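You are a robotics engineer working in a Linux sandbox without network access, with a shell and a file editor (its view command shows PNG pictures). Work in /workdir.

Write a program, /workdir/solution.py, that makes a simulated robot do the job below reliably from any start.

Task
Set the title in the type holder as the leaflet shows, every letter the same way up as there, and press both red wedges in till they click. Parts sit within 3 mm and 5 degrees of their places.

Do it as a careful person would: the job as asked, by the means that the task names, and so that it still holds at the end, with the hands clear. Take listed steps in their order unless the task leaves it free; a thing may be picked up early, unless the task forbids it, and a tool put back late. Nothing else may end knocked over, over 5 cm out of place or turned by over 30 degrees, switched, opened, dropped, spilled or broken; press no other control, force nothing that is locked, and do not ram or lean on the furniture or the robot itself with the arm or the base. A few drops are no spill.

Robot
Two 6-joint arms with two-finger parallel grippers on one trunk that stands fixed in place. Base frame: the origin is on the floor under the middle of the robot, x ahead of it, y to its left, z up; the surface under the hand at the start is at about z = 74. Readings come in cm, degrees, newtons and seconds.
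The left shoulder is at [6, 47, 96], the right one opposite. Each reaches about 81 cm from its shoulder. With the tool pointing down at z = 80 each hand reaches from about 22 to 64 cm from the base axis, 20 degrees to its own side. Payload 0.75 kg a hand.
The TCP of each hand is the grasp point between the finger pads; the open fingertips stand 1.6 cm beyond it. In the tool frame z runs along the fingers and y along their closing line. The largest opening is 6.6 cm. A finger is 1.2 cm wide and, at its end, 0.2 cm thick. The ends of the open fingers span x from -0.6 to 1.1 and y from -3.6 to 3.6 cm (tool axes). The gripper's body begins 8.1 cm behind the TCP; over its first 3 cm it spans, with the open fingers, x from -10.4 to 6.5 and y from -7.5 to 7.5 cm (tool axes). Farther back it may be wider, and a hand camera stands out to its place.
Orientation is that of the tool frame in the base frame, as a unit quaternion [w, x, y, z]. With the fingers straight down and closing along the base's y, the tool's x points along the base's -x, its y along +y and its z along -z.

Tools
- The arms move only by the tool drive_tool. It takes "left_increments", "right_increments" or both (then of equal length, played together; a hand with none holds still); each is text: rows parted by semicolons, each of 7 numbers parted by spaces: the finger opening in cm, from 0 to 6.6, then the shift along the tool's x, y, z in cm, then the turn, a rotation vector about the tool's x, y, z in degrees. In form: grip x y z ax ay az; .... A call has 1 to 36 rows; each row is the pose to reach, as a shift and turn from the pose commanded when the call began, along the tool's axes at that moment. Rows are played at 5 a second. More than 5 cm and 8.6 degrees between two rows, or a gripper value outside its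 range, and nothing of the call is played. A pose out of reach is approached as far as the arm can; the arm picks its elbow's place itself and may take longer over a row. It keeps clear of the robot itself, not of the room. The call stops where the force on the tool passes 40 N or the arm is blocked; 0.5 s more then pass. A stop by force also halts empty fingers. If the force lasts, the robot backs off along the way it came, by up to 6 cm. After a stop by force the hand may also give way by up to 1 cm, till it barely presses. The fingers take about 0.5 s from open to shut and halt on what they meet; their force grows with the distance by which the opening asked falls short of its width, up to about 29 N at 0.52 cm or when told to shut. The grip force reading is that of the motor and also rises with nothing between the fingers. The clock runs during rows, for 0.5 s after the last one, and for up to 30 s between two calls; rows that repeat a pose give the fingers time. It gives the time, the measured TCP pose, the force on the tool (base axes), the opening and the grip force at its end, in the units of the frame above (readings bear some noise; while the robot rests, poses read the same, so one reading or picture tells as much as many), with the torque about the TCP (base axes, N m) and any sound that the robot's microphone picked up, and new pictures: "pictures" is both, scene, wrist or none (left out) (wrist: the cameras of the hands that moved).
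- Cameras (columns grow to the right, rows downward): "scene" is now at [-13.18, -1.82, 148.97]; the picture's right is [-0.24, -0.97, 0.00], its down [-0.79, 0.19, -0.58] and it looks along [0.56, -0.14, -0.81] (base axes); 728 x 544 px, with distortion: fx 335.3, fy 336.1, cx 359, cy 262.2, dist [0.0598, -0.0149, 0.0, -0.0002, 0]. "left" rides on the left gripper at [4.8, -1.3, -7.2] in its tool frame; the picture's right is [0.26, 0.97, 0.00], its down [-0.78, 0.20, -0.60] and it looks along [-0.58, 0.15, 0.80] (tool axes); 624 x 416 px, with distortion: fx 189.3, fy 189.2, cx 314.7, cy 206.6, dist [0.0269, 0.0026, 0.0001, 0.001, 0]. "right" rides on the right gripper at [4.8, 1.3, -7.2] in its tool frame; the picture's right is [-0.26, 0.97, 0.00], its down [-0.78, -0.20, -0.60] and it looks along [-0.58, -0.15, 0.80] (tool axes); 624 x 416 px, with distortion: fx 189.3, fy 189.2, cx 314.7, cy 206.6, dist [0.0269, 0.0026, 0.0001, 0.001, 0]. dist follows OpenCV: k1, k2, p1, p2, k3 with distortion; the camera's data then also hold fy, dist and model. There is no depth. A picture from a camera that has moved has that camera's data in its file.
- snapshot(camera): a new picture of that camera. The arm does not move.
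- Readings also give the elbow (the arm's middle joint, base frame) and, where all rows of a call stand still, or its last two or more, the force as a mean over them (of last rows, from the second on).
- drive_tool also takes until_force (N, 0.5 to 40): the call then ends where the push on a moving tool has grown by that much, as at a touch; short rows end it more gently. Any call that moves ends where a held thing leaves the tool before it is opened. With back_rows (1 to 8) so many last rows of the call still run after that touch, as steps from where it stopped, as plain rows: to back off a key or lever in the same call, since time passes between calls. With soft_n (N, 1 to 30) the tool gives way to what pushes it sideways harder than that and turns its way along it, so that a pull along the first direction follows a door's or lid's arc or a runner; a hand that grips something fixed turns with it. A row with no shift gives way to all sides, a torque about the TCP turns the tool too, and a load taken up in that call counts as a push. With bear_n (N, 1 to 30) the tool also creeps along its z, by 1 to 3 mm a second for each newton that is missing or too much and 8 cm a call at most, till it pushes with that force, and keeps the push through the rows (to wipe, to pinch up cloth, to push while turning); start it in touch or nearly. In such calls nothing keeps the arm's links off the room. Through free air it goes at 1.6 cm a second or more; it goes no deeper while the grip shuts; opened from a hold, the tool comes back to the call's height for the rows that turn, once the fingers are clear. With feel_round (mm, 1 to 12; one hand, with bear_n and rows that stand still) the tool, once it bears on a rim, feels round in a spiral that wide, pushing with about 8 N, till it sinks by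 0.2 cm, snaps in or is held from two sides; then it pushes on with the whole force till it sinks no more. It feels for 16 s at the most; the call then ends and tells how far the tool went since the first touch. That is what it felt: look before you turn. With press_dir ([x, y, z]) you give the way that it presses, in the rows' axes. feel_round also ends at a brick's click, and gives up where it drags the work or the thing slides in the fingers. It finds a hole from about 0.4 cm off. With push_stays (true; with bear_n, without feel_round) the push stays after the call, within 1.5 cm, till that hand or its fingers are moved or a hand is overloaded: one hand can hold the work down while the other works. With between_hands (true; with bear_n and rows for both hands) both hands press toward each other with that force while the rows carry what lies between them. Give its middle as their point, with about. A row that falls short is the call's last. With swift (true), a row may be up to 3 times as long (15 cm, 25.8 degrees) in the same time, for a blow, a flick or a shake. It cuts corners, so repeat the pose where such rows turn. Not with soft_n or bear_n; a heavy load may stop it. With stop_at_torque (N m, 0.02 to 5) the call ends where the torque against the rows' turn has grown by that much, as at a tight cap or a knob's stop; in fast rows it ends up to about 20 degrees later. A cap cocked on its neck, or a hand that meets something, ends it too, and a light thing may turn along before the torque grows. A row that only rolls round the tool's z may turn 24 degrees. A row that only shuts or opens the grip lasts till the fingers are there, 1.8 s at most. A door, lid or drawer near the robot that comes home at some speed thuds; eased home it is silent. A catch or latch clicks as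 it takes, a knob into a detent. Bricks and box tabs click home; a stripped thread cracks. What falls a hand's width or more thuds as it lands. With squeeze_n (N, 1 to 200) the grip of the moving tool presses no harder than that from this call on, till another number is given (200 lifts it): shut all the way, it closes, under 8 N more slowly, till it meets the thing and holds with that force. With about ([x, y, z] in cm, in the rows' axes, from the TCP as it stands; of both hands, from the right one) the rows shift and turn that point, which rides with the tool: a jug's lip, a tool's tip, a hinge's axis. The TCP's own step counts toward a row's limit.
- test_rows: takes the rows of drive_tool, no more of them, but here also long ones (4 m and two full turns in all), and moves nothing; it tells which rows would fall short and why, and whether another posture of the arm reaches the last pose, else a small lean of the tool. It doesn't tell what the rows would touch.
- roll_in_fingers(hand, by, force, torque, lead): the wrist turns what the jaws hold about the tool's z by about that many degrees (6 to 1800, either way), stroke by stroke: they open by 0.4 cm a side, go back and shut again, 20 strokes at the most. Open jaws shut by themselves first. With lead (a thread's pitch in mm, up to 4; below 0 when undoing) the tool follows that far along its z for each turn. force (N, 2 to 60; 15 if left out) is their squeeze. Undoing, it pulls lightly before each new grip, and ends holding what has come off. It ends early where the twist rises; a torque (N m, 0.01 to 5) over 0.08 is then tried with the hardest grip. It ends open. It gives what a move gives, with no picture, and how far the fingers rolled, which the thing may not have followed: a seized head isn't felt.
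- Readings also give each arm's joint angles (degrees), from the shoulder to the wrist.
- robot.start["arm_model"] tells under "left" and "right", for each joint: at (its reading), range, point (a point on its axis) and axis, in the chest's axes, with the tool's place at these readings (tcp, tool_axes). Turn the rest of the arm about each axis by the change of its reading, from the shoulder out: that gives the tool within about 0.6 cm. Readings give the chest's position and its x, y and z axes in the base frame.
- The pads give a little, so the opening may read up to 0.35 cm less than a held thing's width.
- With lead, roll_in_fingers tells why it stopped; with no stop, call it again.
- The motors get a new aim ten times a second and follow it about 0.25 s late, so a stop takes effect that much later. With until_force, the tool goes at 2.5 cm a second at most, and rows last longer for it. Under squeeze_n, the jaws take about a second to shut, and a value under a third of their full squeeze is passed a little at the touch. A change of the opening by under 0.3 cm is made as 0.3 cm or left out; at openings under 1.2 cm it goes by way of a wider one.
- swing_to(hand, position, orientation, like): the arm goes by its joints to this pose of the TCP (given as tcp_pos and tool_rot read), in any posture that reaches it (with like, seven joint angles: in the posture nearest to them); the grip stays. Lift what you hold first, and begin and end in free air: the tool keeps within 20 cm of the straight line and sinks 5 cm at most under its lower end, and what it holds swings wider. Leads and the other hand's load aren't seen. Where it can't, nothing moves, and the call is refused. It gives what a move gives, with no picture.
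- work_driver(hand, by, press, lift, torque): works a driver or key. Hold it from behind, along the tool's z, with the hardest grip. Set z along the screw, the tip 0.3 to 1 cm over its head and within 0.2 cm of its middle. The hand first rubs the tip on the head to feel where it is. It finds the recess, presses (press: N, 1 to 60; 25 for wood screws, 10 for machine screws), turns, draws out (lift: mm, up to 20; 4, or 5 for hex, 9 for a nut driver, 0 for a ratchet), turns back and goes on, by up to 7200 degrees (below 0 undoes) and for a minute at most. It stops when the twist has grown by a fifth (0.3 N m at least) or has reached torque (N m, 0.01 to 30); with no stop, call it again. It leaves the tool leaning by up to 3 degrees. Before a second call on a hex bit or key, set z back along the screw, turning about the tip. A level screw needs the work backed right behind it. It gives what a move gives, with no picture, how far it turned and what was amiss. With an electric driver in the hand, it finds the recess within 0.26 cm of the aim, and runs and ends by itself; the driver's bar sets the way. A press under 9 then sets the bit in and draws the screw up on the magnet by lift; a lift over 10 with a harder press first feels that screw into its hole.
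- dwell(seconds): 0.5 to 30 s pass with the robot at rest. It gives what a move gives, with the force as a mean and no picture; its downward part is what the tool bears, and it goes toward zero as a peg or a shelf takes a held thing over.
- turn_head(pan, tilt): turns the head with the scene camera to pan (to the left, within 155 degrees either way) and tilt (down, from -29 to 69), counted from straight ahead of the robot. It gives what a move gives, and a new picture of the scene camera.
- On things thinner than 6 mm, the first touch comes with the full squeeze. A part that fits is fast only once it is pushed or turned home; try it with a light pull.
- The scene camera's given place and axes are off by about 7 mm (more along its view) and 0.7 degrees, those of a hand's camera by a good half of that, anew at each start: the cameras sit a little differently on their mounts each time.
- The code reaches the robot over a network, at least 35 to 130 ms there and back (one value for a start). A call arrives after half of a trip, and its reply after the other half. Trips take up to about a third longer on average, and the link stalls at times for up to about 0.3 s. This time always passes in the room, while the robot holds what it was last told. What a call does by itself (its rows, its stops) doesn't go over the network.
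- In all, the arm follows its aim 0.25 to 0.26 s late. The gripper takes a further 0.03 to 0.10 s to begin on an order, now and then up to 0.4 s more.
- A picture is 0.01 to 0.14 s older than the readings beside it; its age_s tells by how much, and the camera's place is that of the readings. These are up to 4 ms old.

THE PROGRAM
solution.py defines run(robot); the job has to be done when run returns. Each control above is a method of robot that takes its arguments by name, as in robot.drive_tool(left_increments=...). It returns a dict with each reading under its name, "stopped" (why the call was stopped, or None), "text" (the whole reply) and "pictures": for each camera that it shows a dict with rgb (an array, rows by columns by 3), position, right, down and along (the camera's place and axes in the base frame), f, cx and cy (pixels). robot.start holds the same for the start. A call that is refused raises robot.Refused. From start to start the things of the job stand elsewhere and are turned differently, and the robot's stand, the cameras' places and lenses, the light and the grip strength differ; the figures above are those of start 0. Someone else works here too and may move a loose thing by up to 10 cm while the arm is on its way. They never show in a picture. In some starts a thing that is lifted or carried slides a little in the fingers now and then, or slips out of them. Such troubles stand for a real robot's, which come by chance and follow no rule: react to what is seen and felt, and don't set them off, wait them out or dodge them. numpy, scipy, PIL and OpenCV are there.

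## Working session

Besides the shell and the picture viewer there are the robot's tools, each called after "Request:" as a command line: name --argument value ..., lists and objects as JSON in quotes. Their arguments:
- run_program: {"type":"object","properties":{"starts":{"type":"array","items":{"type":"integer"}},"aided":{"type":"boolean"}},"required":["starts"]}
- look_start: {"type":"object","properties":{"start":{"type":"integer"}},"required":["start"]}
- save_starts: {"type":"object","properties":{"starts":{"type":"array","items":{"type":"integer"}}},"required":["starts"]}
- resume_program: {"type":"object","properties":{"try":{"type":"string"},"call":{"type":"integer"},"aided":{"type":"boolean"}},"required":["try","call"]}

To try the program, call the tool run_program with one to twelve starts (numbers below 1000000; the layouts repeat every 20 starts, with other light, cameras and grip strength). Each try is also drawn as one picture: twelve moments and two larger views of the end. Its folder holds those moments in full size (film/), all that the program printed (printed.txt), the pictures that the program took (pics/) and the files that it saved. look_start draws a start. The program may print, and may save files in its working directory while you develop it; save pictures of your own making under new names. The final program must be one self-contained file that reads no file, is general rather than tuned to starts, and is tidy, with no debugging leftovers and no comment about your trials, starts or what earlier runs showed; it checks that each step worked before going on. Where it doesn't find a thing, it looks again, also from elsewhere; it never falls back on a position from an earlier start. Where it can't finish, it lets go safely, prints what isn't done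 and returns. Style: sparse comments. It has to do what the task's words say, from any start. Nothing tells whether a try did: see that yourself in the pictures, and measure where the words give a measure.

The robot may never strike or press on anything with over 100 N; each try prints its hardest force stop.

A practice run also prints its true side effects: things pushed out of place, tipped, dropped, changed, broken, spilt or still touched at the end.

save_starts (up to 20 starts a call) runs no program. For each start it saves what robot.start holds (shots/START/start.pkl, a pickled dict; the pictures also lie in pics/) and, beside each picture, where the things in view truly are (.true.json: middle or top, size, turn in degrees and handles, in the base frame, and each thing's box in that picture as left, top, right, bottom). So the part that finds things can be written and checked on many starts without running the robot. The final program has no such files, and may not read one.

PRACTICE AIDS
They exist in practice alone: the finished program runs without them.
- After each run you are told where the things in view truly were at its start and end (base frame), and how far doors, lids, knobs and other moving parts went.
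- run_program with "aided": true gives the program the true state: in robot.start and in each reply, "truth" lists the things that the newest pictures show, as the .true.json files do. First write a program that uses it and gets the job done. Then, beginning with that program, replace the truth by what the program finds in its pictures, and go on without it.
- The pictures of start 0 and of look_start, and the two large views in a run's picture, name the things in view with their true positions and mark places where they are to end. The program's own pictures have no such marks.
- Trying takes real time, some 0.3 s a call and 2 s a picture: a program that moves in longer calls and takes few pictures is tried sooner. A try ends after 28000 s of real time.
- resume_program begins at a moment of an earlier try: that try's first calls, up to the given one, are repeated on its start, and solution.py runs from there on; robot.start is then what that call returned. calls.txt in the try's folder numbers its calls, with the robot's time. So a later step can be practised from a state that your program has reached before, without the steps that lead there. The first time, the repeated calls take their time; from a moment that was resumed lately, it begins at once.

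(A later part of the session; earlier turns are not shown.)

View /workdir/v/a.png

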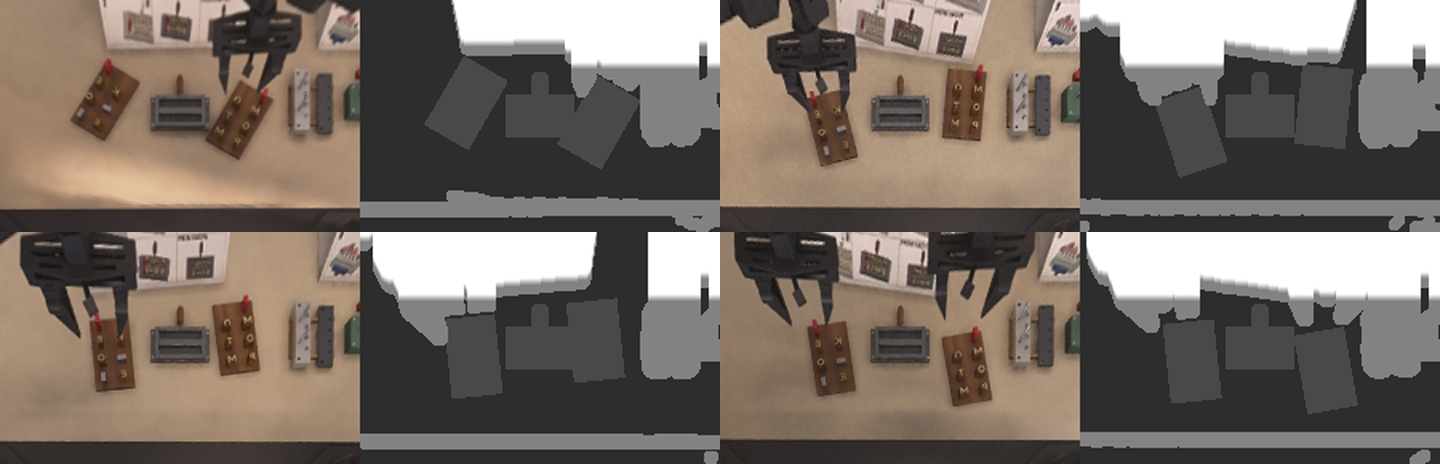

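```bash
cd /workdir; cat build.sh; wc -l src/*.py dev/*.py; cat src/a_base.py
```

```text
#!/bin/bash
# build.sh [dev-run-file]: concatenates src into solution.py ; FINAL=1 strips debug lines
cd /workdir
if [ -n "$1" ]; then cat src/[a-y]_*.py "$1" > solution.py; else cat src/[a-z]_*.py > solution.py; fi
if [ -n "$FINAL" ]; then sed -i '/# DBG$/d' solution.py; fi
python3 -m py_compile solution.py
   137 src/a_base.py
   175 src/b_vision.py
   128 src/c_shapes.py
   274 src/d_arm.py
   109 src/e_find.py
    55 src/f_table.py
   374 src/g_job.py
    20 dev/an1.py
    31 dev/env.py
    26 dev/ex2.py
    12 dev/ex3.py
    38 dev/ex4.py
    17 dev/ex5.py
     8 dev/ex6.py
    15 dev/fi1.py
    18 dev/fi2.py
    73 dev/fi3.py
     9 dev/geo.py
    25 dev/ho1.py
    10 dev/ho2.py
    65 dev/ho3.py
    10 dev/ho4.py
    18 dev/ho5.py
    68 dev/lib0.py
    18 dev/m.py
     9 dev/plot.py
    67 dev/sh1.py
    15 dev/t1.py
     7 dev/t2.py
    12 dev/t3.py
    21 dev/t4.py
   209 dev/vis.py
   103 dev/vis2.py
  2176 total
"""Sets the cover title in the type holder and locks both rows with the red wedges.

Units are cm and degrees. Poses are 4 x 4 matrices, twists are (shift, rotation vector).
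"""
import os, pickle, time, traceback  # DBG
import cv2
import numpy as np
from scipy import ndimage
from scipy.spatial.transform import Rotation

inv = np.linalg.inv
norm = np.linalg.norm
UP = np.array([0.0, 0.0, 1.0])
np.set_printoptions(suppress=True, linewidth=200, precision=2); cv2.setNumThreads(1)  # DBG
def say(*a): print(*a, file=open('log.txt', 'a'))  # DBG
SHOTS = []  # DBG


# ---------------------------------------------------------------- geometry

def pose(shift=(0, 0, 0), turn=(0, 0, 0)):
    T = np.eye(4)
    T[:3, :3] = cv2.Rodrigues(np.radians(np.array(turn, float)))[0]
    T[:3, 3] = shift
    return T


def frame(origin, axes):
    T = pose(origin)
    T[:3, :3] = Rotation.from_matrix(np.array(axes, float).T).as_matrix()
    return T


def twist(v):
    return pose(v[:3], v[3:])


def untwist(T):
    return np.r_[T[:3, 3], Rotation.from_matrix(T[:3, :3]).as_rotvec(degrees=True)]


def adjoint(T):
    A = np.zeros((6, 6))
    A[:3, :3] = A[3:, 3:] = T[:3, :3]
    A[:3, 3:] = np.radians(np.cross(T[:3, 3], T[:3, :3].T).T)
    return A


def apply(T, points):
    return np.asarray(points, float) @ T[:3, :3].T + T[:3, 3]


def flat(x, y, z, yaw):
    return pose((x, y, z), (0, 0, yaw))


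def yaw_of(T):
    return np.degrees(np.arctan2(T[1, 0] - T[0, 1], T[0, 0] + T[1, 1]))


def tilt_of(T):
    return np.degrees(np.arccos(np.clip(T[2, 2], -1, 1)))


def lifted(T, height):
    return pose((0, 0, height)) @ T


def spread(*sigmas):
    return np.diag(np.square(np.array(sigmas, float)))


def ease(rows):
    """Fractions of a move with a soft start and end, none longer than 1 / rows."""
    s = np.linspace(0, 1, int(np.ceil(1.4 * rows + 1e-3)) + 1)[1:]
    return s - 0.06 * np.sin(2 * np.pi * s)


def hand_pose(position, yaw, lean):
    """Fingers down, closing along y at yaw 0; the wrist leans toward +x by lean."""
    return pose(position, (0, 0, yaw)) @ pose(turn=(0, 180 + lean, 0))


class Chain:
    """Nominal kinematics of one arm, over its six real joints."""
    JOINTS = [0, 1, 3, 4, 5, 6]

    def __init__(self, start, side):
        model = start['arm_model'][side]
        chest = np.array(start['chest position'], float)
        self.zero, self.limits, points, axes = (
            np.array(model[key], float)[self.JOINTS] for key in ('at', 'range', 'point', 'axis'))
        self.points = points + chest
        self.axes = axes / norm(axes, axis=1, keepdims=True)
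        self.tool = frame(model['tcp'] + chest, model['tool_axes'])
        self.shoulder = self.points[1]
        self.hand_length = norm(self.tool[:3, 3] - self.points[4])
        out = self.points[4] - self.shoulder
        self.heading = np.degrees(np.arctan2(out[1], out[0])) - self.zero[0]

    def forward(self, q):
        """Tool pose and the Jacobian in base axes."""
        T, axes, points = np.eye(4), [], []
        for axis, point, angle in zip(self.axes, self.points, q - self.zero):
            axes.append(T[:3, :3] @ axis)
            points.append(T[:3, :3] @ point + T[:3, 3])
            step = pose(turn=axis * angle)
            step[:3, 3] = point - step[:3, :3] @ point
            T = T @ step
        T = T @ self.tool
        return T, np.vstack([np.radians(np.cross(axes, T[:3, 3] - np.array(points))).T, np.transpose(axes)])

    def wrist(self, T):
        return T[:3, 3] - self.hand_length * T[:3, 2] - self.shoulder

    def inverse(self, T, q=None):
        """Joint angles nearest to the pose, and how far they miss it."""
        if q is None:
            out = self.wrist(T)
            q = np.array([np.degrees(np.arctan2(out[1], out[0])) - self.heading, 35, 70, 0, 60, 0])
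            q[5] = untwist(inv(self.forward(q)[0]) @ T)[5]
        q = np.array(q, float)
        for _ in range(40):
            now, J = self.forward(q)
            error = np.r_[T[:3, 3] - now[:3, 3], untwist(T @ inv(now))[3:]]
            if norm(error) < 1e-3:
                break
            step = np.linalg.solve(J.T @ J + 1e-5 * np.eye(6), J.T @ error)
            q += step * min(1, 20 / np.abs(step).max())
            q[2] = max(q[2], 16)
        return q, norm(error)

    def levers(self, q):
        """Torque of a weight at the tool about each joint, on a 30 cm scale."""
        return -np.degrees(self.forward(q)[1][2]) / 30
```

```bash
cd /workdir; cat src/b_vision.py src/c_shapes.py
```

```text
# ---------------------------------------------------------------- pictures

def blur(a, sigma):
    return cv2.GaussianBlur(a, (0, 0), sigma).reshape(a.shape[0], a.shape[1], -1)


class View:
    """An undistorted picture; free marks the pixels that show the scene."""

    def __init__(self, picture):
        self.K = np.array([[picture['f'], 0, picture['cx']],
                           [0, picture.get('fy', picture['f']), picture['cy']], [0, 0, 1.0]])
        h, w = picture['rgb'].shape[:2]
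        dist = np.array(picture.get('dist', np.zeros(5)), float)
        u, v = cv2.initUndistortRectifyMap(self.K, dist, None, self.K, (w, h), cv2.CV_32FC1)
        self.img = cv2.remap(picture['rgb'].astype(np.float32), u, v, cv2.INTER_CUBIC,
                             borderMode=cv2.BORDER_REPLICATE).clip(0, 255)
        self.free = ((u > 1) & (v > 1) & (u < w - 2) & (v < h - 2)).astype(np.uint8)
        self.camera = frame(picture['position'], [picture['right'], picture['down'], picture['along']])

    def project(self, points):
        return points[:, :2] / points[:, 2:].clip(0.3) * self.K[[0, 1], [0, 1]] + self.K[:2, 2]

    def outline(self, X, points):
        uv = self.project(apply(X, points))
        return uv[cv2.convexHull(uv.astype(np.float32), returnPoints=False)[:, 0]]

    def hide(self, free, X, points, margin=2):
        polygon = [np.round(self.outline(X, points)).astype(np.int32)]
        cv2.fillPoly(free, polygon, 0)
        cv2.polylines(free, polygon, True, 0, 2 * margin + 1)

    def rectify(self, plane, half, step):
        """The plane z = 0 of a frame seen from above (rows along x), and where it is visible."""
        x, y = np.meshgrid(*(np.arange(-round(h / step), round(h / step) + 1) * step for h in half), indexing='ij')
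        points = apply(inv(self.camera) @ plane, np.c_[x.ravel(), y.ravel(), 0 * x.ravel()])
        uv = self.project(points).reshape(*x.shape, 2).astype(np.float32)
        seen = cv2.remap(self.free, uv, None, cv2.INTER_NEAREST) * (points[:, 2] > 0.5).reshape(x.shape)
        return cv2.remap(self.img, uv, None, cv2.INTER_LINEAR), seen.astype(np.float32)


def in_front(polygon, near=0.6):
    if polygon[:, 2].min() >= near:
        return polygon
    kept = []
    for a, b in zip(polygon, np.roll(polygon, -1, 0)):
        if a[2] >= near:
            kept.append(a)
        if (a[2] - near) * (b[2] - near) < 0:
            kept.append(a + (b - a) * (near - a[2]) / (b[2] - a[2]))
    return np.array(kept)


class Patch:
    """A window of a view at 1/k size, band-passed so that only edges count."""
    FINE = 4

    def __init__(self, view, free, uv, k):
        self.view, self.k = view, k
        self.low, high = (np.clip(p, 0, free.shape[::-1]).astype(int)
                          for p in (uv.min(0) - 6 * k - 2, uv.max(0) + 6 * k + 2))
        self.w, self.h = w, h = (high - self.low) // k
        self.empty = min(w, h) < 6
        if self.empty:
            return
        window = np.s_[self.low[1]:self.low[1] + h * k, self.low[0]:self.low[0] + w * k]
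        self.raw, mask = (cv2.resize(a[window].astype(np.float32), (w, h), interpolation=cv2.INTER_AREA)
                          for a in (view.img, free))
        self.mask = (mask > 0.99).astype(np.float32)[..., None]
        self.inner = cv2.erode(self.mask, np.ones((3, 3), np.uint8)) > 0
        self.shares = [blur(self.mask, sigma) + 1e-6 for sigma in (0.7, 2.5)]
        self.edges = self.band(self.raw)
        self.cell = (np.arange(h * self.FINE) // self.FINE * w)[:, None] + np.arange(w * self.FINE) // self.FINE
        u, v = np.meshgrid(*((low + k * (np.arange(n) + 0.5) - 0.5 - view.K[i, 2]) / view.K[i, i]
                             for i, (low, n) in enumerate(zip(self.low, (w, h)))))
        self.rays = np.dstack([u, v, np.ones_like(u)])

    def band(self, a):
        a = a * self.mask
        return blur(a, 0.7) / self.shares[0] - blur(a, 2.5) / self.shares[1]

    def draw(self, faces, X):
        """How much of each pixel each shade covers, and the inverse depth."""
        n = self.FINE
        labels = np.zeros((self.h * n, self.w * n), np.uint8)
        planes, shades, paint = [np.zeros(3)], {None: 0}, [0]
        eye = inv(X)[:3, 3]
        for corners, normal, shade in faces:
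            if (eye - corners[0]) @ normal <= 0:
                continue
            polygon = in_front(apply(X, corners))
            if len(polygon) < 3:
                continue
            uv = (self.view.project(polygon) - self.low + 0.5) / self.k * n - 0.5
            cv2.fillPoly(labels, [np.round(uv * 16).astype(np.int32)], len(planes), 8, 4)
            normal = X[:3, :3] @ normal
            planes.append(normal / (normal @ polygon[0]))
            paint.append(shades.setdefault(shade, len(shades)))
        self.keys = list(shades)  # DBG
        bins = self.cell * len(shades) + np.array(paint)[labels]
        cover = np.bincount(bins.ravel(), minlength=self.w * self.h * len(shades)).astype(np.float32) / n ** 2
        nearness = (np.array(planes)[labels[n // 2::n, n // 2::n]] * self.rays).sum(2).clip(0, 1)
        return (blur(cover.reshape(self.h, self.w, -1), 0.8 / self.k),
                cv2.dilate(nearness.astype(np.float32), np.ones((5, 5), np.uint8)))


def fit(view, faces, T, doubt, free=None, levels=(2, 2, 2, 2, 1, 1, 1, 1)):
    """Moves a shape from pose T (covariance doubt, in its own axes) till its drawing matches the picture.

    The colour of each shade is fitted along. Returns the pose, its information matrix and the correlation.
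    """
    free = view.free if free is None else free
    corners = np.vstack([f[0] for f in faces])
    X = X0 = inv(view.camera) @ T
    trust, info, match, patch = inv(doubt), np.zeros((6, 6)), 0.0, None
    for k in levels:
        if patch is None or patch.k != k:
            patch = Patch(view, free, view.project(apply(X, corners)), k)
            weight = np.ones((patch.h, patch.w), np.float32)
        if patch.empty:
            continue
        cover, nearness = patch.draw(faces, X)
        basis = patch.band(cover)
        use = patch.inner & (nearness > 1e-3) & (np.abs(basis).max(2) > 0.02)
        if use.sum() < 20:
            continue
        a, seen = basis[use], patch.edges[use]
        for _ in range(2):
            weighted = a.T * weight[use]
            solver = np.linalg.solve(weighted @ a + 0.02 * np.eye(a.shape[1]), weighted)
            drawn = basis @ (solver @ seen).astype(np.float32)
            rest = patch.edges - drawn
            slopes = [cv2.Sobel(drawn, -1, *d) / 8 for d in ((1, 0), (0, 1))]
            energy, misfit = (blur(e.sum(2, keepdims=True) * patch.mask, 1.5)[..., 0]
                              for e in (slopes[0] ** 2 + slopes[1] ** 2, rest ** 2))
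            energy += 3
            weight = 1 / (1 + misfit / energy)
        rays, near = patch.rays[use], nearness[use][:, None]
        points, J = apply(inv(X), rays / near), 0
        for i in (0, 1):
            flow = (X[i, :3] - rays[:, i, None] * X[2, :3]) * near * view.K[i, i] / k
            J = J - slopes[i][use][:, :, None] * np.c_[flow, np.radians(np.cross(points, flow))][:, None]
        J = J.reshape(len(a), -1)
        J = (J - a @ (solver @ J)).reshape(-1, 6)
        weighted = J.T * np.repeat((weight / energy)[use], 3) * 0.3
        info = weighted @ J
        pull = weighted @ rest[use].ravel() + trust @ untwist(inv(X) @ X0)
        fit.last = (patch, drawn, rest, solver @ seen, use, weight, energy, a, solver, J, X)  # DBG
        X = X @ twist(np.linalg.solve(info + trust + 0.3 * spread(1, 1, 1, 0.14, 0.14, 0.14), pull))
        seen, drawn = (b / np.sqrt(energy[use])[:, None] for b in (seen, drawn[use]))
        match = float((seen * drawn).sum() / (norm(seen) * norm(drawn) + 1e-9))
    return view.camera @ X, info, match


def correlate(image, seen, template):
    """Normalised correlation over the visible pixels, lowered where few are visible."""
    def slide(a, b):
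        return cv2.matchTemplate(np.ascontiguousarray(a, np.float32), np.ascontiguousarray(b, np.float32), cv2.TM_CCORR)
    ones = np.ones(template.shape[:2])
    n = slide(seen, ones) + 1e-3
    both = image_var = template_var = 0
    for a, t in zip(np.moveaxis(image, 2, 0), np.moveaxis(template, 2, 0)):
        a_sum, t_sum = slide(a * seen, ones), slide(seen, t)
        both = both + slide(a * seen, t) - a_sum * t_sum / n
        image_var = image_var + slide(a * a * seen, ones) - a_sum ** 2 / n
        template_var = template_var + slide(seen, t * t) - t_sum ** 2 / n
    return both / np.sqrt((image_var + 1e-3 * n + 1) * (template_var + 1e-3 * n + 1)) * (n / ones.size) ** 0.25


def tone(img):
    """Log brightness and warmth."""
    r, g, b = np.moveaxis(np.log(img + 8), -1, 0)
    return np.stack([g, 2 * (r - b)], -1)


# ---------------------------------------------------------------- shapes

def face(corners, outward, shade):
    corners = np.array(corners, float)
    normal = np.cross(corners, np.roll(corners, -1, 0)).sum(0)
    return corners, normal / norm(normal) * np.sign(normal @ outward), shade


def rect(x0, x1, y0, y1, z):
    return np.array([[x0, y0, z], [x1, y0, z], [x1, y1, z], [x0, y1, z]], float)


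def slab(x, y, z):
    return rect(-x, x, -y, y, z)


def walls(low, high, shade, outward=1):
    middle = low.mean(0)
    quads = [np.array([low[i - 1], low[i], high[i], high[i - 1]]) for i in range(len(low))]
    return [face(q, outward * (q.mean(0) - middle) * [1, 1, 0], (shade, i)) for i, q in enumerate(quads)]


# The holder's frame lies on the table under its middle; x points to the handle, y to the wedges.
FLOOR, RIM, ROW_X, ROW_HALF, END = 0.9, 2.0, 2.19, 1.31, 6.385


def holder_faces():
    lip, wide, long = 0.12, 4.49, 7.5
    faces = walls(slab(4.76, 9, 0), slab(4.76, 9, FLOOR), 'out') + [face(slab(4.76, 9, FLOOR), UP, 'plate')]
    ring = np.radians(np.arange(0, 360, 36))
    faces += [face(np.c_[x + 0.39 * np.cos(ring), y + 0.39 * np.sin(ring), 0 * ring + FLOOR + 0.18], UP, 'screw')
              for x in (-3.6, 3.6) for y in (-8.29, 8.29)]
    for x in (-ROW_X, ROW_X):
        bottom = slab(ROW_HALF, END, FLOOR) + [x, 0, 0]
        faces += [face(bottom, UP, 'floor')] + walls(bottom, bottom + [0, 0, RIM - lip - FLOOR], 'in', -1)
    faces += walls(slab(wide, long, FLOOR), slab(wide, long, RIM), 'out')
    for s in (-1, 1):
        faces.append(face([(-wide, s * END, RIM - lip), (wide, s * END, RIM - lip),
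                           (wide, s * (END + lip), RIM), (-wide, s * (END + lip), RIM)], UP, ('end lip', s)))
    for s in (-1, 1):
        for x in (s * ROW_HALF - ROW_X, s * ROW_HALF + ROW_X):
            faces.append(face([(x, -END, RIM - lip), (x, END, RIM - lip),
                               (x + s * lip, END, RIM), (x + s * lip, -END, RIM)], UP, ('side lip', s)))
    faces.append(face(slab(ROW_X - ROW_HALF - lip, END, RIM), UP, 'top'))
    for s in (-1, 1):
        faces.append(face(rect(s * (ROW_X + ROW_HALF + lip), s * wide, -END, END, RIM), UP, 'top'))
        faces.append(face(rect(-wide, wide, s * (END + lip), s * long, RIM), UP, 'top'))
    return faces


HOLDER = holder_faces()

# Convex pieces of a finger in tool axes, with y counted outward from the pad.
TIP = np.array([0.32, 0, 1.6])
FINGER = [np.array([(-0.17, 0.01, 1.6), (0.81, 0.01, 1.6), (-0.17, 0.19, 1.6), (0.81, 0.19, 1.6),
                    (-2.69, 0.72, -5.4), (-2.59, 0.72, -5.8), (-2.29, 0.72, -6.0), (-2.69, 1.5, -5.4),
                    (2.02, 1.86, -4.3), (2.02, 2.75, -4.3)]),
          np.array([(1.67 + 1.07 * np.cos(a), y, 1.07 * np.sin(a) - 5.01)
                    for a in np.radians([80, 55, 30, 5, -20, -45, -70, 180]) for y in (1.86, 2.65)])]
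FINGER_ROOT = np.array([(x, y, z) for x, inner in ((-1.8, 0.7), (2.2, 1.3)) for y in (inner, 3.2) for z in (-5.6, -8)])

# Outermost points of the gripper's body and of the housing on its back.
HAND = np.array([(x, y, z) for x in (-3, 3) for y in (-7.5, 0, 7.5) for z in (-8.1, -12)]
                + [(x, y, z) for x, z in ((-10.4, -9.6), (-9, -13), (-6.5, -8.6), (6.5, -8.1)) for y in (-2.2, 2.2)])


def both_fingers(pieces, gap):
    return [(piece + [0, gap / 2, 0]) * [1, s, 1] for piece in pieces for s in (-1, 1)]


# A part's frame lies under its middle and has the holder's axes when the part is set the right way up.
WIDTH = {'P': 1.7, 'O': 2.2, 'C': 2.0, 'K': 1.9, 'E': 1.6, 'T': 1.8, 'M': 2.4, 'spacer': 1.3, 'wedge': 1.4}
LETTERS = 'POCKETM'
HEIGHT = {**dict.fromkeys(LETTERS, 2.3), 'spacer': 1.9, 'wedge': 3.3}
SYMMETRIC = ('O', 'spacer', 'wedge')
DEPTH, HEAD, GALLEY = 2.5, (2.17, 1.17), (10.5, 6.0, 0.8)


def arc(x, y, rx, ry, first, last):
    t = np.radians(np.linspace(first, last, abs(last - first) // 22 + 2))
    return np.c_[x + rx * np.sin(t), y + ry * np.cos(t)]


def ribbon(line, cap):
    line = np.array(line, float)
    along = np.diff(line, axis=0)
    along /= norm(along, axis=1, keepdims=True)
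    line[0] -= cap * along[0]
    line[-1] += cap * along[-1]
    side = (np.vstack([along[:1], along]) + np.vstack([along, along[-1:]]))[:, ::-1] * [1, -1]
    side *= 0.33 / (side ** 2).sum(1, keepdims=True)
    return np.vstack([line + side, (line - side)[::-1]])


def glyph(kind):
    """Outlines of the strokes; x is up and y the reading direction, so they look mirrored from above."""
    a, b, r = WIDTH[kind] / 2 - 0.27, 0.77, 0.445
    stem, top = [(-b, -a), (b, -a)], [(b, -a), (b, a)]
    strokes = {'P': [stem, [(b, -a), *arc(b - r, a - r, r, r, 90, -90), (b - 2 * r, -a)]],
               'O': [arc(0, 0, b, a, 0, 360)],
               'C': [arc(0, 0, b, a, 45, 315)],
               'K': [stem, [(0.03, 0.25 - a), (b, a)], [(0.03, 0.25 - a), (-b, a)]],
               'E': [stem, top, [(-b, -a), (-b, a)], [(0, -a), (0, a - 0.09)]],
               'T': [top, [(b, 0), (-b, 0)]],
               'M': [stem, [(-b, a), (b, a)], [(b, -a), (-0.4, 0)], [(b, a), (-0.4, 0)]]}[kind]
    return [ribbon(line, 0 if kind == 'O' else 0.13) for line in strokes]


def part_faces(kind):
    x, y, top = DEPTH / 2, WIDTH[kind] / 2, HEIGHT[kind]
    if kind == 'spacer':
        return walls(slab(x, y, 0), slab(x, y, top), 'side') + [face(slab(x, y, top), UP, 'top')]
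    if kind == 'wedge':
        hx, hy = HEAD[0] / 2, HEAD[1] / 2
        crown = slab(hx - 0.125, hy - 0.125, top)
        return (walls(slab(x, 0.34, 0), slab(x, y, 0.53), 'taper') + walls(slab(x, y, 0.53), slab(x, y, 1.3), 'side')
                + [face(slab(x, y, 1.3), UP, 'step')] + walls(slab(hx, hy, 1.3), slab(hx, hy, top - 0.125), 'head')
                + walls(slab(hx, hy, top - 0.125), crown, 'bevel') + [face(crown, UP, 'top')])
    faces = walls(slab(x, y, 0), slab(x, y, 2.11), 'side')
    faces += [face(slab(x + 0.03, y + 0.03, 2.11), UP, 'rim'), face(slab(x - 0.055, y - 0.055, 2.11), UP, 'top')]
    return faces + [face(np.c_[line, np.full(len(line), z)], UP, shade)
                    for z, shade in ((2.17, 'flank'), (top, 'glyph')) for line in glyph(kind)]


FACES = {kind: part_faces(kind) for kind in WIDTH}
BOX = {kind: np.vstack([slab(DEPTH / 2, WIDTH[kind] / 2, z) for z in (0, HEIGHT[kind])]) for kind in WIDTH}
```

```bash
cd /workdir; cat src/d_arm.py
```

```text
# ---------------------------------------------------------------- arms

class Trouble(Exception):
    """A step did not work."""


class Calibration:
    """Kalman filter over the holder's pose and, for each arm, joint offsets, sag and camera mount."""
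    PART = {'left': slice(6, 24), 'right': slice(24, 42)}

    def __init__(self):
        arm = [1.0, 1.2, 1.5, 2, 2.5, 3] + [0.01, 0.4, 0.4, 0.4, 0.4, 0.01] + [0.04, 0.04, 0.08, 0.2, 0.2, 0.1]
        self.x = np.zeros(42)
        self.P = spread(1.5, 1.5, 0.5, 0.05, 0.05, 3, *arm, *arm)
        self.origin = np.eye(4)

    def holder(self):
        return self.origin @ twist(self.x[:6])

    def linearise(self, view):
        """The holder as this view should see it, and how that depends on the state."""
        arm = view.arm
        tool, J = arm.chain.forward(view.q + arm.offsets(view.q))
        X = inv(tool @ arm.mount()) @ self.holder()
        to_tool = np.kron(np.eye(2), tool[:3, :3].T)
        joints = -adjoint(inv(arm.mount() @ X)) @ to_tool @ J
        A = np.eye(6, 42)
        A[:, self.PART[arm.side]] = np.hstack([joints, joints * arm.chain.levers(view.q), -adjoint(inv(X))])
        return X, A, 0.06 ** 2 * joints @ joints.T

    def doubt(self, view):
        _, A, noise = self.linearise(view)
        return A @ self.P @ A.T + 4 * noise + spread(0.08, 0.08, 0.08, 0.2, 0.2, 0.2)

    def learn(self, view, T, info):
        seen, before = inv(view.camera) @ T, self.x.copy()
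        blur_of_fit = 6 * inv(info + 1e-3 * np.eye(6)) + spread(0.02, 0.02, 0.04, 0.15, 0.15, 0.05)
        self.P[6:, 6:] += np.kron(np.eye(2), spread(*[0.03] * 6, *[0] * 12))
        for _ in range(3):
            X, A, noise = self.linearise(view)
            gain = self.P @ A.T @ inv(A @ self.P @ A.T + noise + blur_of_fit)
            self.x = before + gain @ (untwist(inv(X) @ seen) + A @ (self.x - before))
        self.P -= gain @ A @ self.P
        view.camera, view.tool = view.arm.camera_at(view.q), view.arm.tool_at(view.q)
        return view.camera @ seen


class Arm:
    """Moves the true tool in the holder's frame: the commands make up for joint offsets, droop and friction."""

    def __init__(self, robot, side, calibration):
        self.robot, self.side, self.calibration = robot, side, calibration
        self.sign = 1 if side == 'left' else -1
        self.chain = Chain(robot.start, side)
        self.absorb(robot.start)
        self.command = self.reading
        self.grip = self.gap
        self.nominal_mount = self.base_mount = inv(self.reading) @ View(robot.start['pictures'][side]).camera
        # Per joint: reading - command = lag . (1, lever, -direction of travel)
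        self.lag = np.array([[0, 0, 0.25], [-0.6, 1.05, 0.78], [0.2, 0.3, 0.48],
                             [0, 0.8, 0.16], [0, 0.2, 0.1], [0, 0, 0.3]])
        self.lag_doubt = np.array([spread(0.2, 0.1, 0.15)] * 6)

    def absorb(self, reply):
        self.reply = reply
        w, x, y, z = reply[self.side + '_tool_rot']
        self.reading = pose(reply[self.side + '_tcp_pos'], Rotation.from_quat([x, y, z, w]).as_rotvec(degrees=True))
        self.q = self.chain.inverse(self.reading, np.array(reply[self.side + '_joint angles'])[Chain.JOINTS])[0]
        self.gap = reply[self.side + '_finger_gap']

    def offsets(self, q):
        x = self.calibration.x[Calibration.PART[self.side]]
        return x[:6] + x[6:12] * self.chain.levers(q)

    def mount(self):
        return self.base_mount @ twist(self.calibration.x[Calibration.PART[self.side]][12:])

    def tool_at(self, q):
        return inv(self.calibration.holder()) @ self.chain.forward(q + self.offsets(q))[0]

    def camera_at(self, q):
        return self.tool_at(q) @ self.mount()

    def tool(self):
        return self.tool_at(self.q)

    def joints_for(self, T, near=None):
        q, miss = self.chain.inverse(self.calibration.holder() @ T, near)
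        return q - self.offsets(q), miss

    def strain(self, T):
        """How awkward a pose is for this arm; infinite out of reach."""
        if not 24 < norm(self.chain.wrist(self.calibration.holder() @ T)) < 60.3:
            return np.inf
        q, miss = self.joints_for(T)
        room = np.minimum(q - self.chain.limits[:, 0], self.chain.limits[:, 1] - q)
        if miss > 0.05 or q[2] < 28 or room.min() < 4 or room[5] < 12 or q[4] < 12 or abs(q[3]) > 100:
            return np.inf
        return max(0, 42 - q[2]) / 10 + max(0, 30 - q[4]) / 10 + max(0, 35 - room[5]) / 30

    def lag_terms(self, q, direction):
        return np.c_[np.ones(6), self.chain.levers(q), -direction]

    def drive(self, poses, grips, picture=False, **options):
        rows = [' '.join('%.4f' % v for v in (grip, *untwist(inv(self.command) @ T))) for T, grip in zip(poses, grips)]
        if picture:
            options['pictures'] = 'wrist'
        self.absorb(self.robot.drive_tool(**{self.side + '_increments': ';'.join(rows)}, **options))
        self.grip = grips[-1]
        whole = not self.reply['stopped'] and 'out of reach' not in self.reply['text']
        self.command = poses[-1] if whole else self.reading
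        if not whole: say('   !!', self.reply['stopped'], [l for l in self.reply['text'].split('\n') if 'reach' in l or 'command' in l])  # DBG
        return whole

    def line(self, *goals, speed=3.0):
        """Joint path along straight lines through the goals; speed in cm a row."""
        here, path = self.tool(), [self.q]
        for goal in goals:
            shift, turn = goal[:3, 3] - here[:3, 3], untwist(inv(here) @ goal)[3:]
            for s in ease(max(norm(shift) / speed, norm(turn) / 6.5)):
                path.append(self.joints_for(pose(s * shift) @ here @ pose(turn=s * turn), path[-1])[0])
            here = goal
        return path[1:]

    def sweep(self, q, goal, speed=3.0):
        """Joint path that turns the joints evenly and changes the tool's height evenly."""
        start, end, path = self.tool_at(q), self.joints_for(goal)[0], []
        for s in ease(max(norm((goal - start)[:3, 3]) / speed, np.abs(end - q).max() / 7)):
            between = q + s * (end - q)
            T = self.tool_at(between)
            T[2, 3] = start[2, 3] + s * (goal[2, 3] - start[2, 3])
            path.append(self.joints_for(T, between)[0])
        return path

    def follow(self, path, grip=None, hold=1, touching=False, picture=False, **options):
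        """Plays a joint path. False if it was cut short."""
        grip, before, goal = self.grip if grip is None else grip, self.q, path[-1]
        directions = np.clip(np.diff([self.q] + path, axis=0) / 0.03, -1, 1)
        directions = [directions[0], *directions, *[directions[-1]] * hold]
        commands = self.evened([self.aim(q, d) for q, d in zip([self.q] + path + [goal] * hold, directions)])
        whole = True
        while commands and whole:
            count = 36 if len(commands) <= 36 else 30
            batch, commands = commands[:count], commands[count:]
            whole = self.drive(batch, [grip] * len(batch), picture and not commands, **options)
        if whole and not touching:
            self.learn_lag(goal, directions[-1], norm(goal - before))
        G = self.tool_at(goal); say('   mv', self.side[0], 't%.0f' % self.reply['time_s'], G[:3, 3], 'err', (self.tool() - G)[:3, 3], '%.1f' % norm(untwist(inv(self.tool()) @ G)[3:]), 'F', self.reply[self.side + '_ft_force'], 'g', self.gap)  # DBG
        return whole

    def move(self, *goals, speed=3.0, **options):
        return self.follow(self.line(*goals, speed=speed), **options)

    def aim(self, q, direction):
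        """The command that brings the joints to q when they arrive in this direction."""
        command = q - (self.lag_terms(q, direction) * self.lag).sum(1)
        command[2] = max(command[2], 19)
        return self.chain.forward(command)[0]

    def evened(self, commands):
        """Splits rows that are longer than a row may be."""
        rows = [self.command]
        for T in commands:
            last, step = rows[-1], untwist(inv(rows[-1]) @ T)
            n = int(max(norm(step[:3]) / 4.8, norm(step[3:]) / 8.3)) + 1
            rows += [last @ twist(step * i / n) for i in range(1, n + 1)]
        return rows[1:]

    def learn_lag(self, goal, direction, travel):
        for j, terms in enumerate(self.lag_terms(goal, direction)):
            P = self.lag_doubt[j]
            P += spread(0.02 + 0.002 * min(travel, 60), 0, 0.01)
            if abs(direction[j]) == 1:
                gain = P @ terms / (terms @ P @ terms + 0.05 ** 2)
                self.lag[j] += gain * np.clip(self.q[j] - goal[j], -0.6, 0.6)
                P -= np.outer(gain, terms @ P)

    def creep(self, shift, **options):
        """Carries a descent on by a small shift. The wrist makes the sideways part: it has little friction."""
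        here, length = self.tool(), self.chain.hand_length
        down, x, y = np.linalg.solve(np.c_[UP, here[:3, :2]], shift)
        turn = np.degrees(np.clip([-y, x, 0], -0.5, 0.5) / (length + 2))
        goal = lifted(self.command, min(down, 0)) @ pose((0, 0, -length), turn) @ pose((0, 0, length))
        step, rows = untwist(inv(self.command) @ goal), int(norm(shift) / 0.35) + 1
        whole = self.drive([self.command @ twist(step * min(1, i / rows)) for i in range(1, rows + 2)],
                           [self.grip] * (rows + 1), **options)
        say('   creep', shift, 'err', (self.tool() - here)[:3, 3] - shift, 'F', self.reply[self.side + '_ft_force'])  # DBG
        return whole

    def relax(self, grip, **options):
        """Takes the push out of the joints, then sets the fingers."""
        rows = self.evened([self.aim(self.q, np.zeros(6))] * 2)
        return self.drive(rows + rows[-1:] * 2, [self.grip] * len(rows) + [grip] * 2, **options)

    def swing(self, T):
        q = self.joints_for(T)[0]
        self.command = self.chain.forward(q)[0]
        x, y, z, w = Rotation.from_matrix(self.command[:3, :3]).as_quat().tolist()
        self.absorb(self.robot.swing_to(hand=self.side, position=self.command[:3, 3].tolist(),
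                                        orientation=[w, x, y, z], like=np.insert(q, 2, 0).tolist()))

    def fingers(self, grip, rows=2, **options):
        return self.drive([self.command] * rows, [grip] * rows, **options)

    def look(self):
        if self.side not in (self.reply.get('pictures') or {}):
            self.absorb(self.robot.snapshot(camera=self.side))
        view = View(self.reply['pictures'][self.side])
        view.arm, view.q, view.gap, view.whole = self, self.q, self.gap, view.free.copy()
        view.camera, view.tool = self.camera_at(self.q), self.tool()
        for piece in both_fingers([FINGER[0], np.vstack([FINGER[0][4:], FINGER[1], FINGER_ROOT])], self.gap):
            view.hide(view.free, inv(self.mount()), piece)
        view.tag = getattr(self, 'tag', ''); SHOTS.append(dict(side=self.side, reply=self.reply, q=self.q, camera=view.camera, tool=view.tool, mount=self.mount(), holder=self.calibration.holder(), tag=getattr(self, 'tag', '')))  # DBG
        return view


def finger_outline(view):
    """Sub-pixel points where the dark fingers stand against a light background."""
    grey = view.img.mean(2)
    light = np.percentile(grey[280:400, 290:335], 80)
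    dark = np.median(grey[view.free < view.whole])
    blobs = ndimage.label(grey < (light + dark) / 2)[0]
    mask = np.isin(blobs, blobs[-20][blobs[-20] > 0]).astype(np.uint8)
    contours = cv2.findContours(mask, cv2.RETR_EXTERNAL, cv2.CHAIN_APPROX_NONE)[0]
    if not contours:
        return np.zeros((0, 2))
    points = np.vstack(contours)[:, 0]
    normals = np.stack([cv2.Sobel(blur(grey, 1), -1, *d)[points[:, 1], points[:, 0]] for d in ((1, 0), (0, 1))], 1)
    normals /= norm(normals, axis=1, keepdims=True) + 1e-9
    across = points[:, None] + np.arange(-3, 3.1, 0.25)[:, None] * normals[:, None]
    profile = ndimage.map_coordinates(grey, across.T[::-1], order=1, mode='nearest').T
    inside, outside = profile[:, :2].mean(1), profile[:, -2:].mean(1)
    shift = 3.125 - 0.25 * (profile - inside[:, None]).sum(1) / (outside - inside + 1e-6)
    u, v = (points - view.K[:2, 2]).T
    near_tips = (np.abs(u) < 90) & (v < 30)
    good = (outside > 0.85 * light) & (np.abs(shift) < 1.5) & (np.abs(u) < 250) & (v < 180)
    return (points + shift[:, None] * normals)[good & (near_tips | (np.arange(len(u)) % 6 == 0))]


def calibrate_mount(arm):
    """Finds where the camera sits on the hand from the outline of the fingers at three openings."""
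    shots = []
    for grip in (6.6, 4.2, 2.5):
        arm.fingers(grip, picture=True)
        view = arm.look()
        shots.append((view, finger_outline(view)))
    if min(len(points) for _, points in shots) < 60:
        return False

    def misfit(x):
        rows = []
        for view, points in shots:
            distances = []
            for piece in both_fingers(FINGER, view.gap):
                hull = view.outline(inv(arm.nominal_mount @ twist(x)), piece)
                normals = (np.roll(hull, -1, 0) - hull)[:, ::-1] * [1, -1]
                normals /= norm(normals, axis=1, keepdims=True) + 1e-9
                distances.append((points @ normals.T - (hull * normals).sum(1)).max(1))
            rows.append(np.min(distances, 0))
        return np.concatenate(rows)

    x, trust = np.zeros(6), inv(spread(*[0.15] * 6))
    for scale in np.repeat([10, 3, 1, 0.5], 6):
        rest = misfit(x)
        J = np.stack([(misfit(x + d) - rest) / 0.005 for d in 0.005 * np.eye(6)], 1)
        weighted = J.T / (1 + (rest / scale) ** 2)
        x -= np.linalg.solve(weighted @ J + trust, weighted @ rest + trust @ x)
    agreeing = np.mean(np.abs(misfit(x)) < 0.6)
    say('mount', arm.side, x, '%.2f' % agreeing, len(rest))  # DBG
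    if agreeing > 0.55:
        arm.base_mount = arm.nominal_mount @ twist(x)
    return agreeing > 0.55
```

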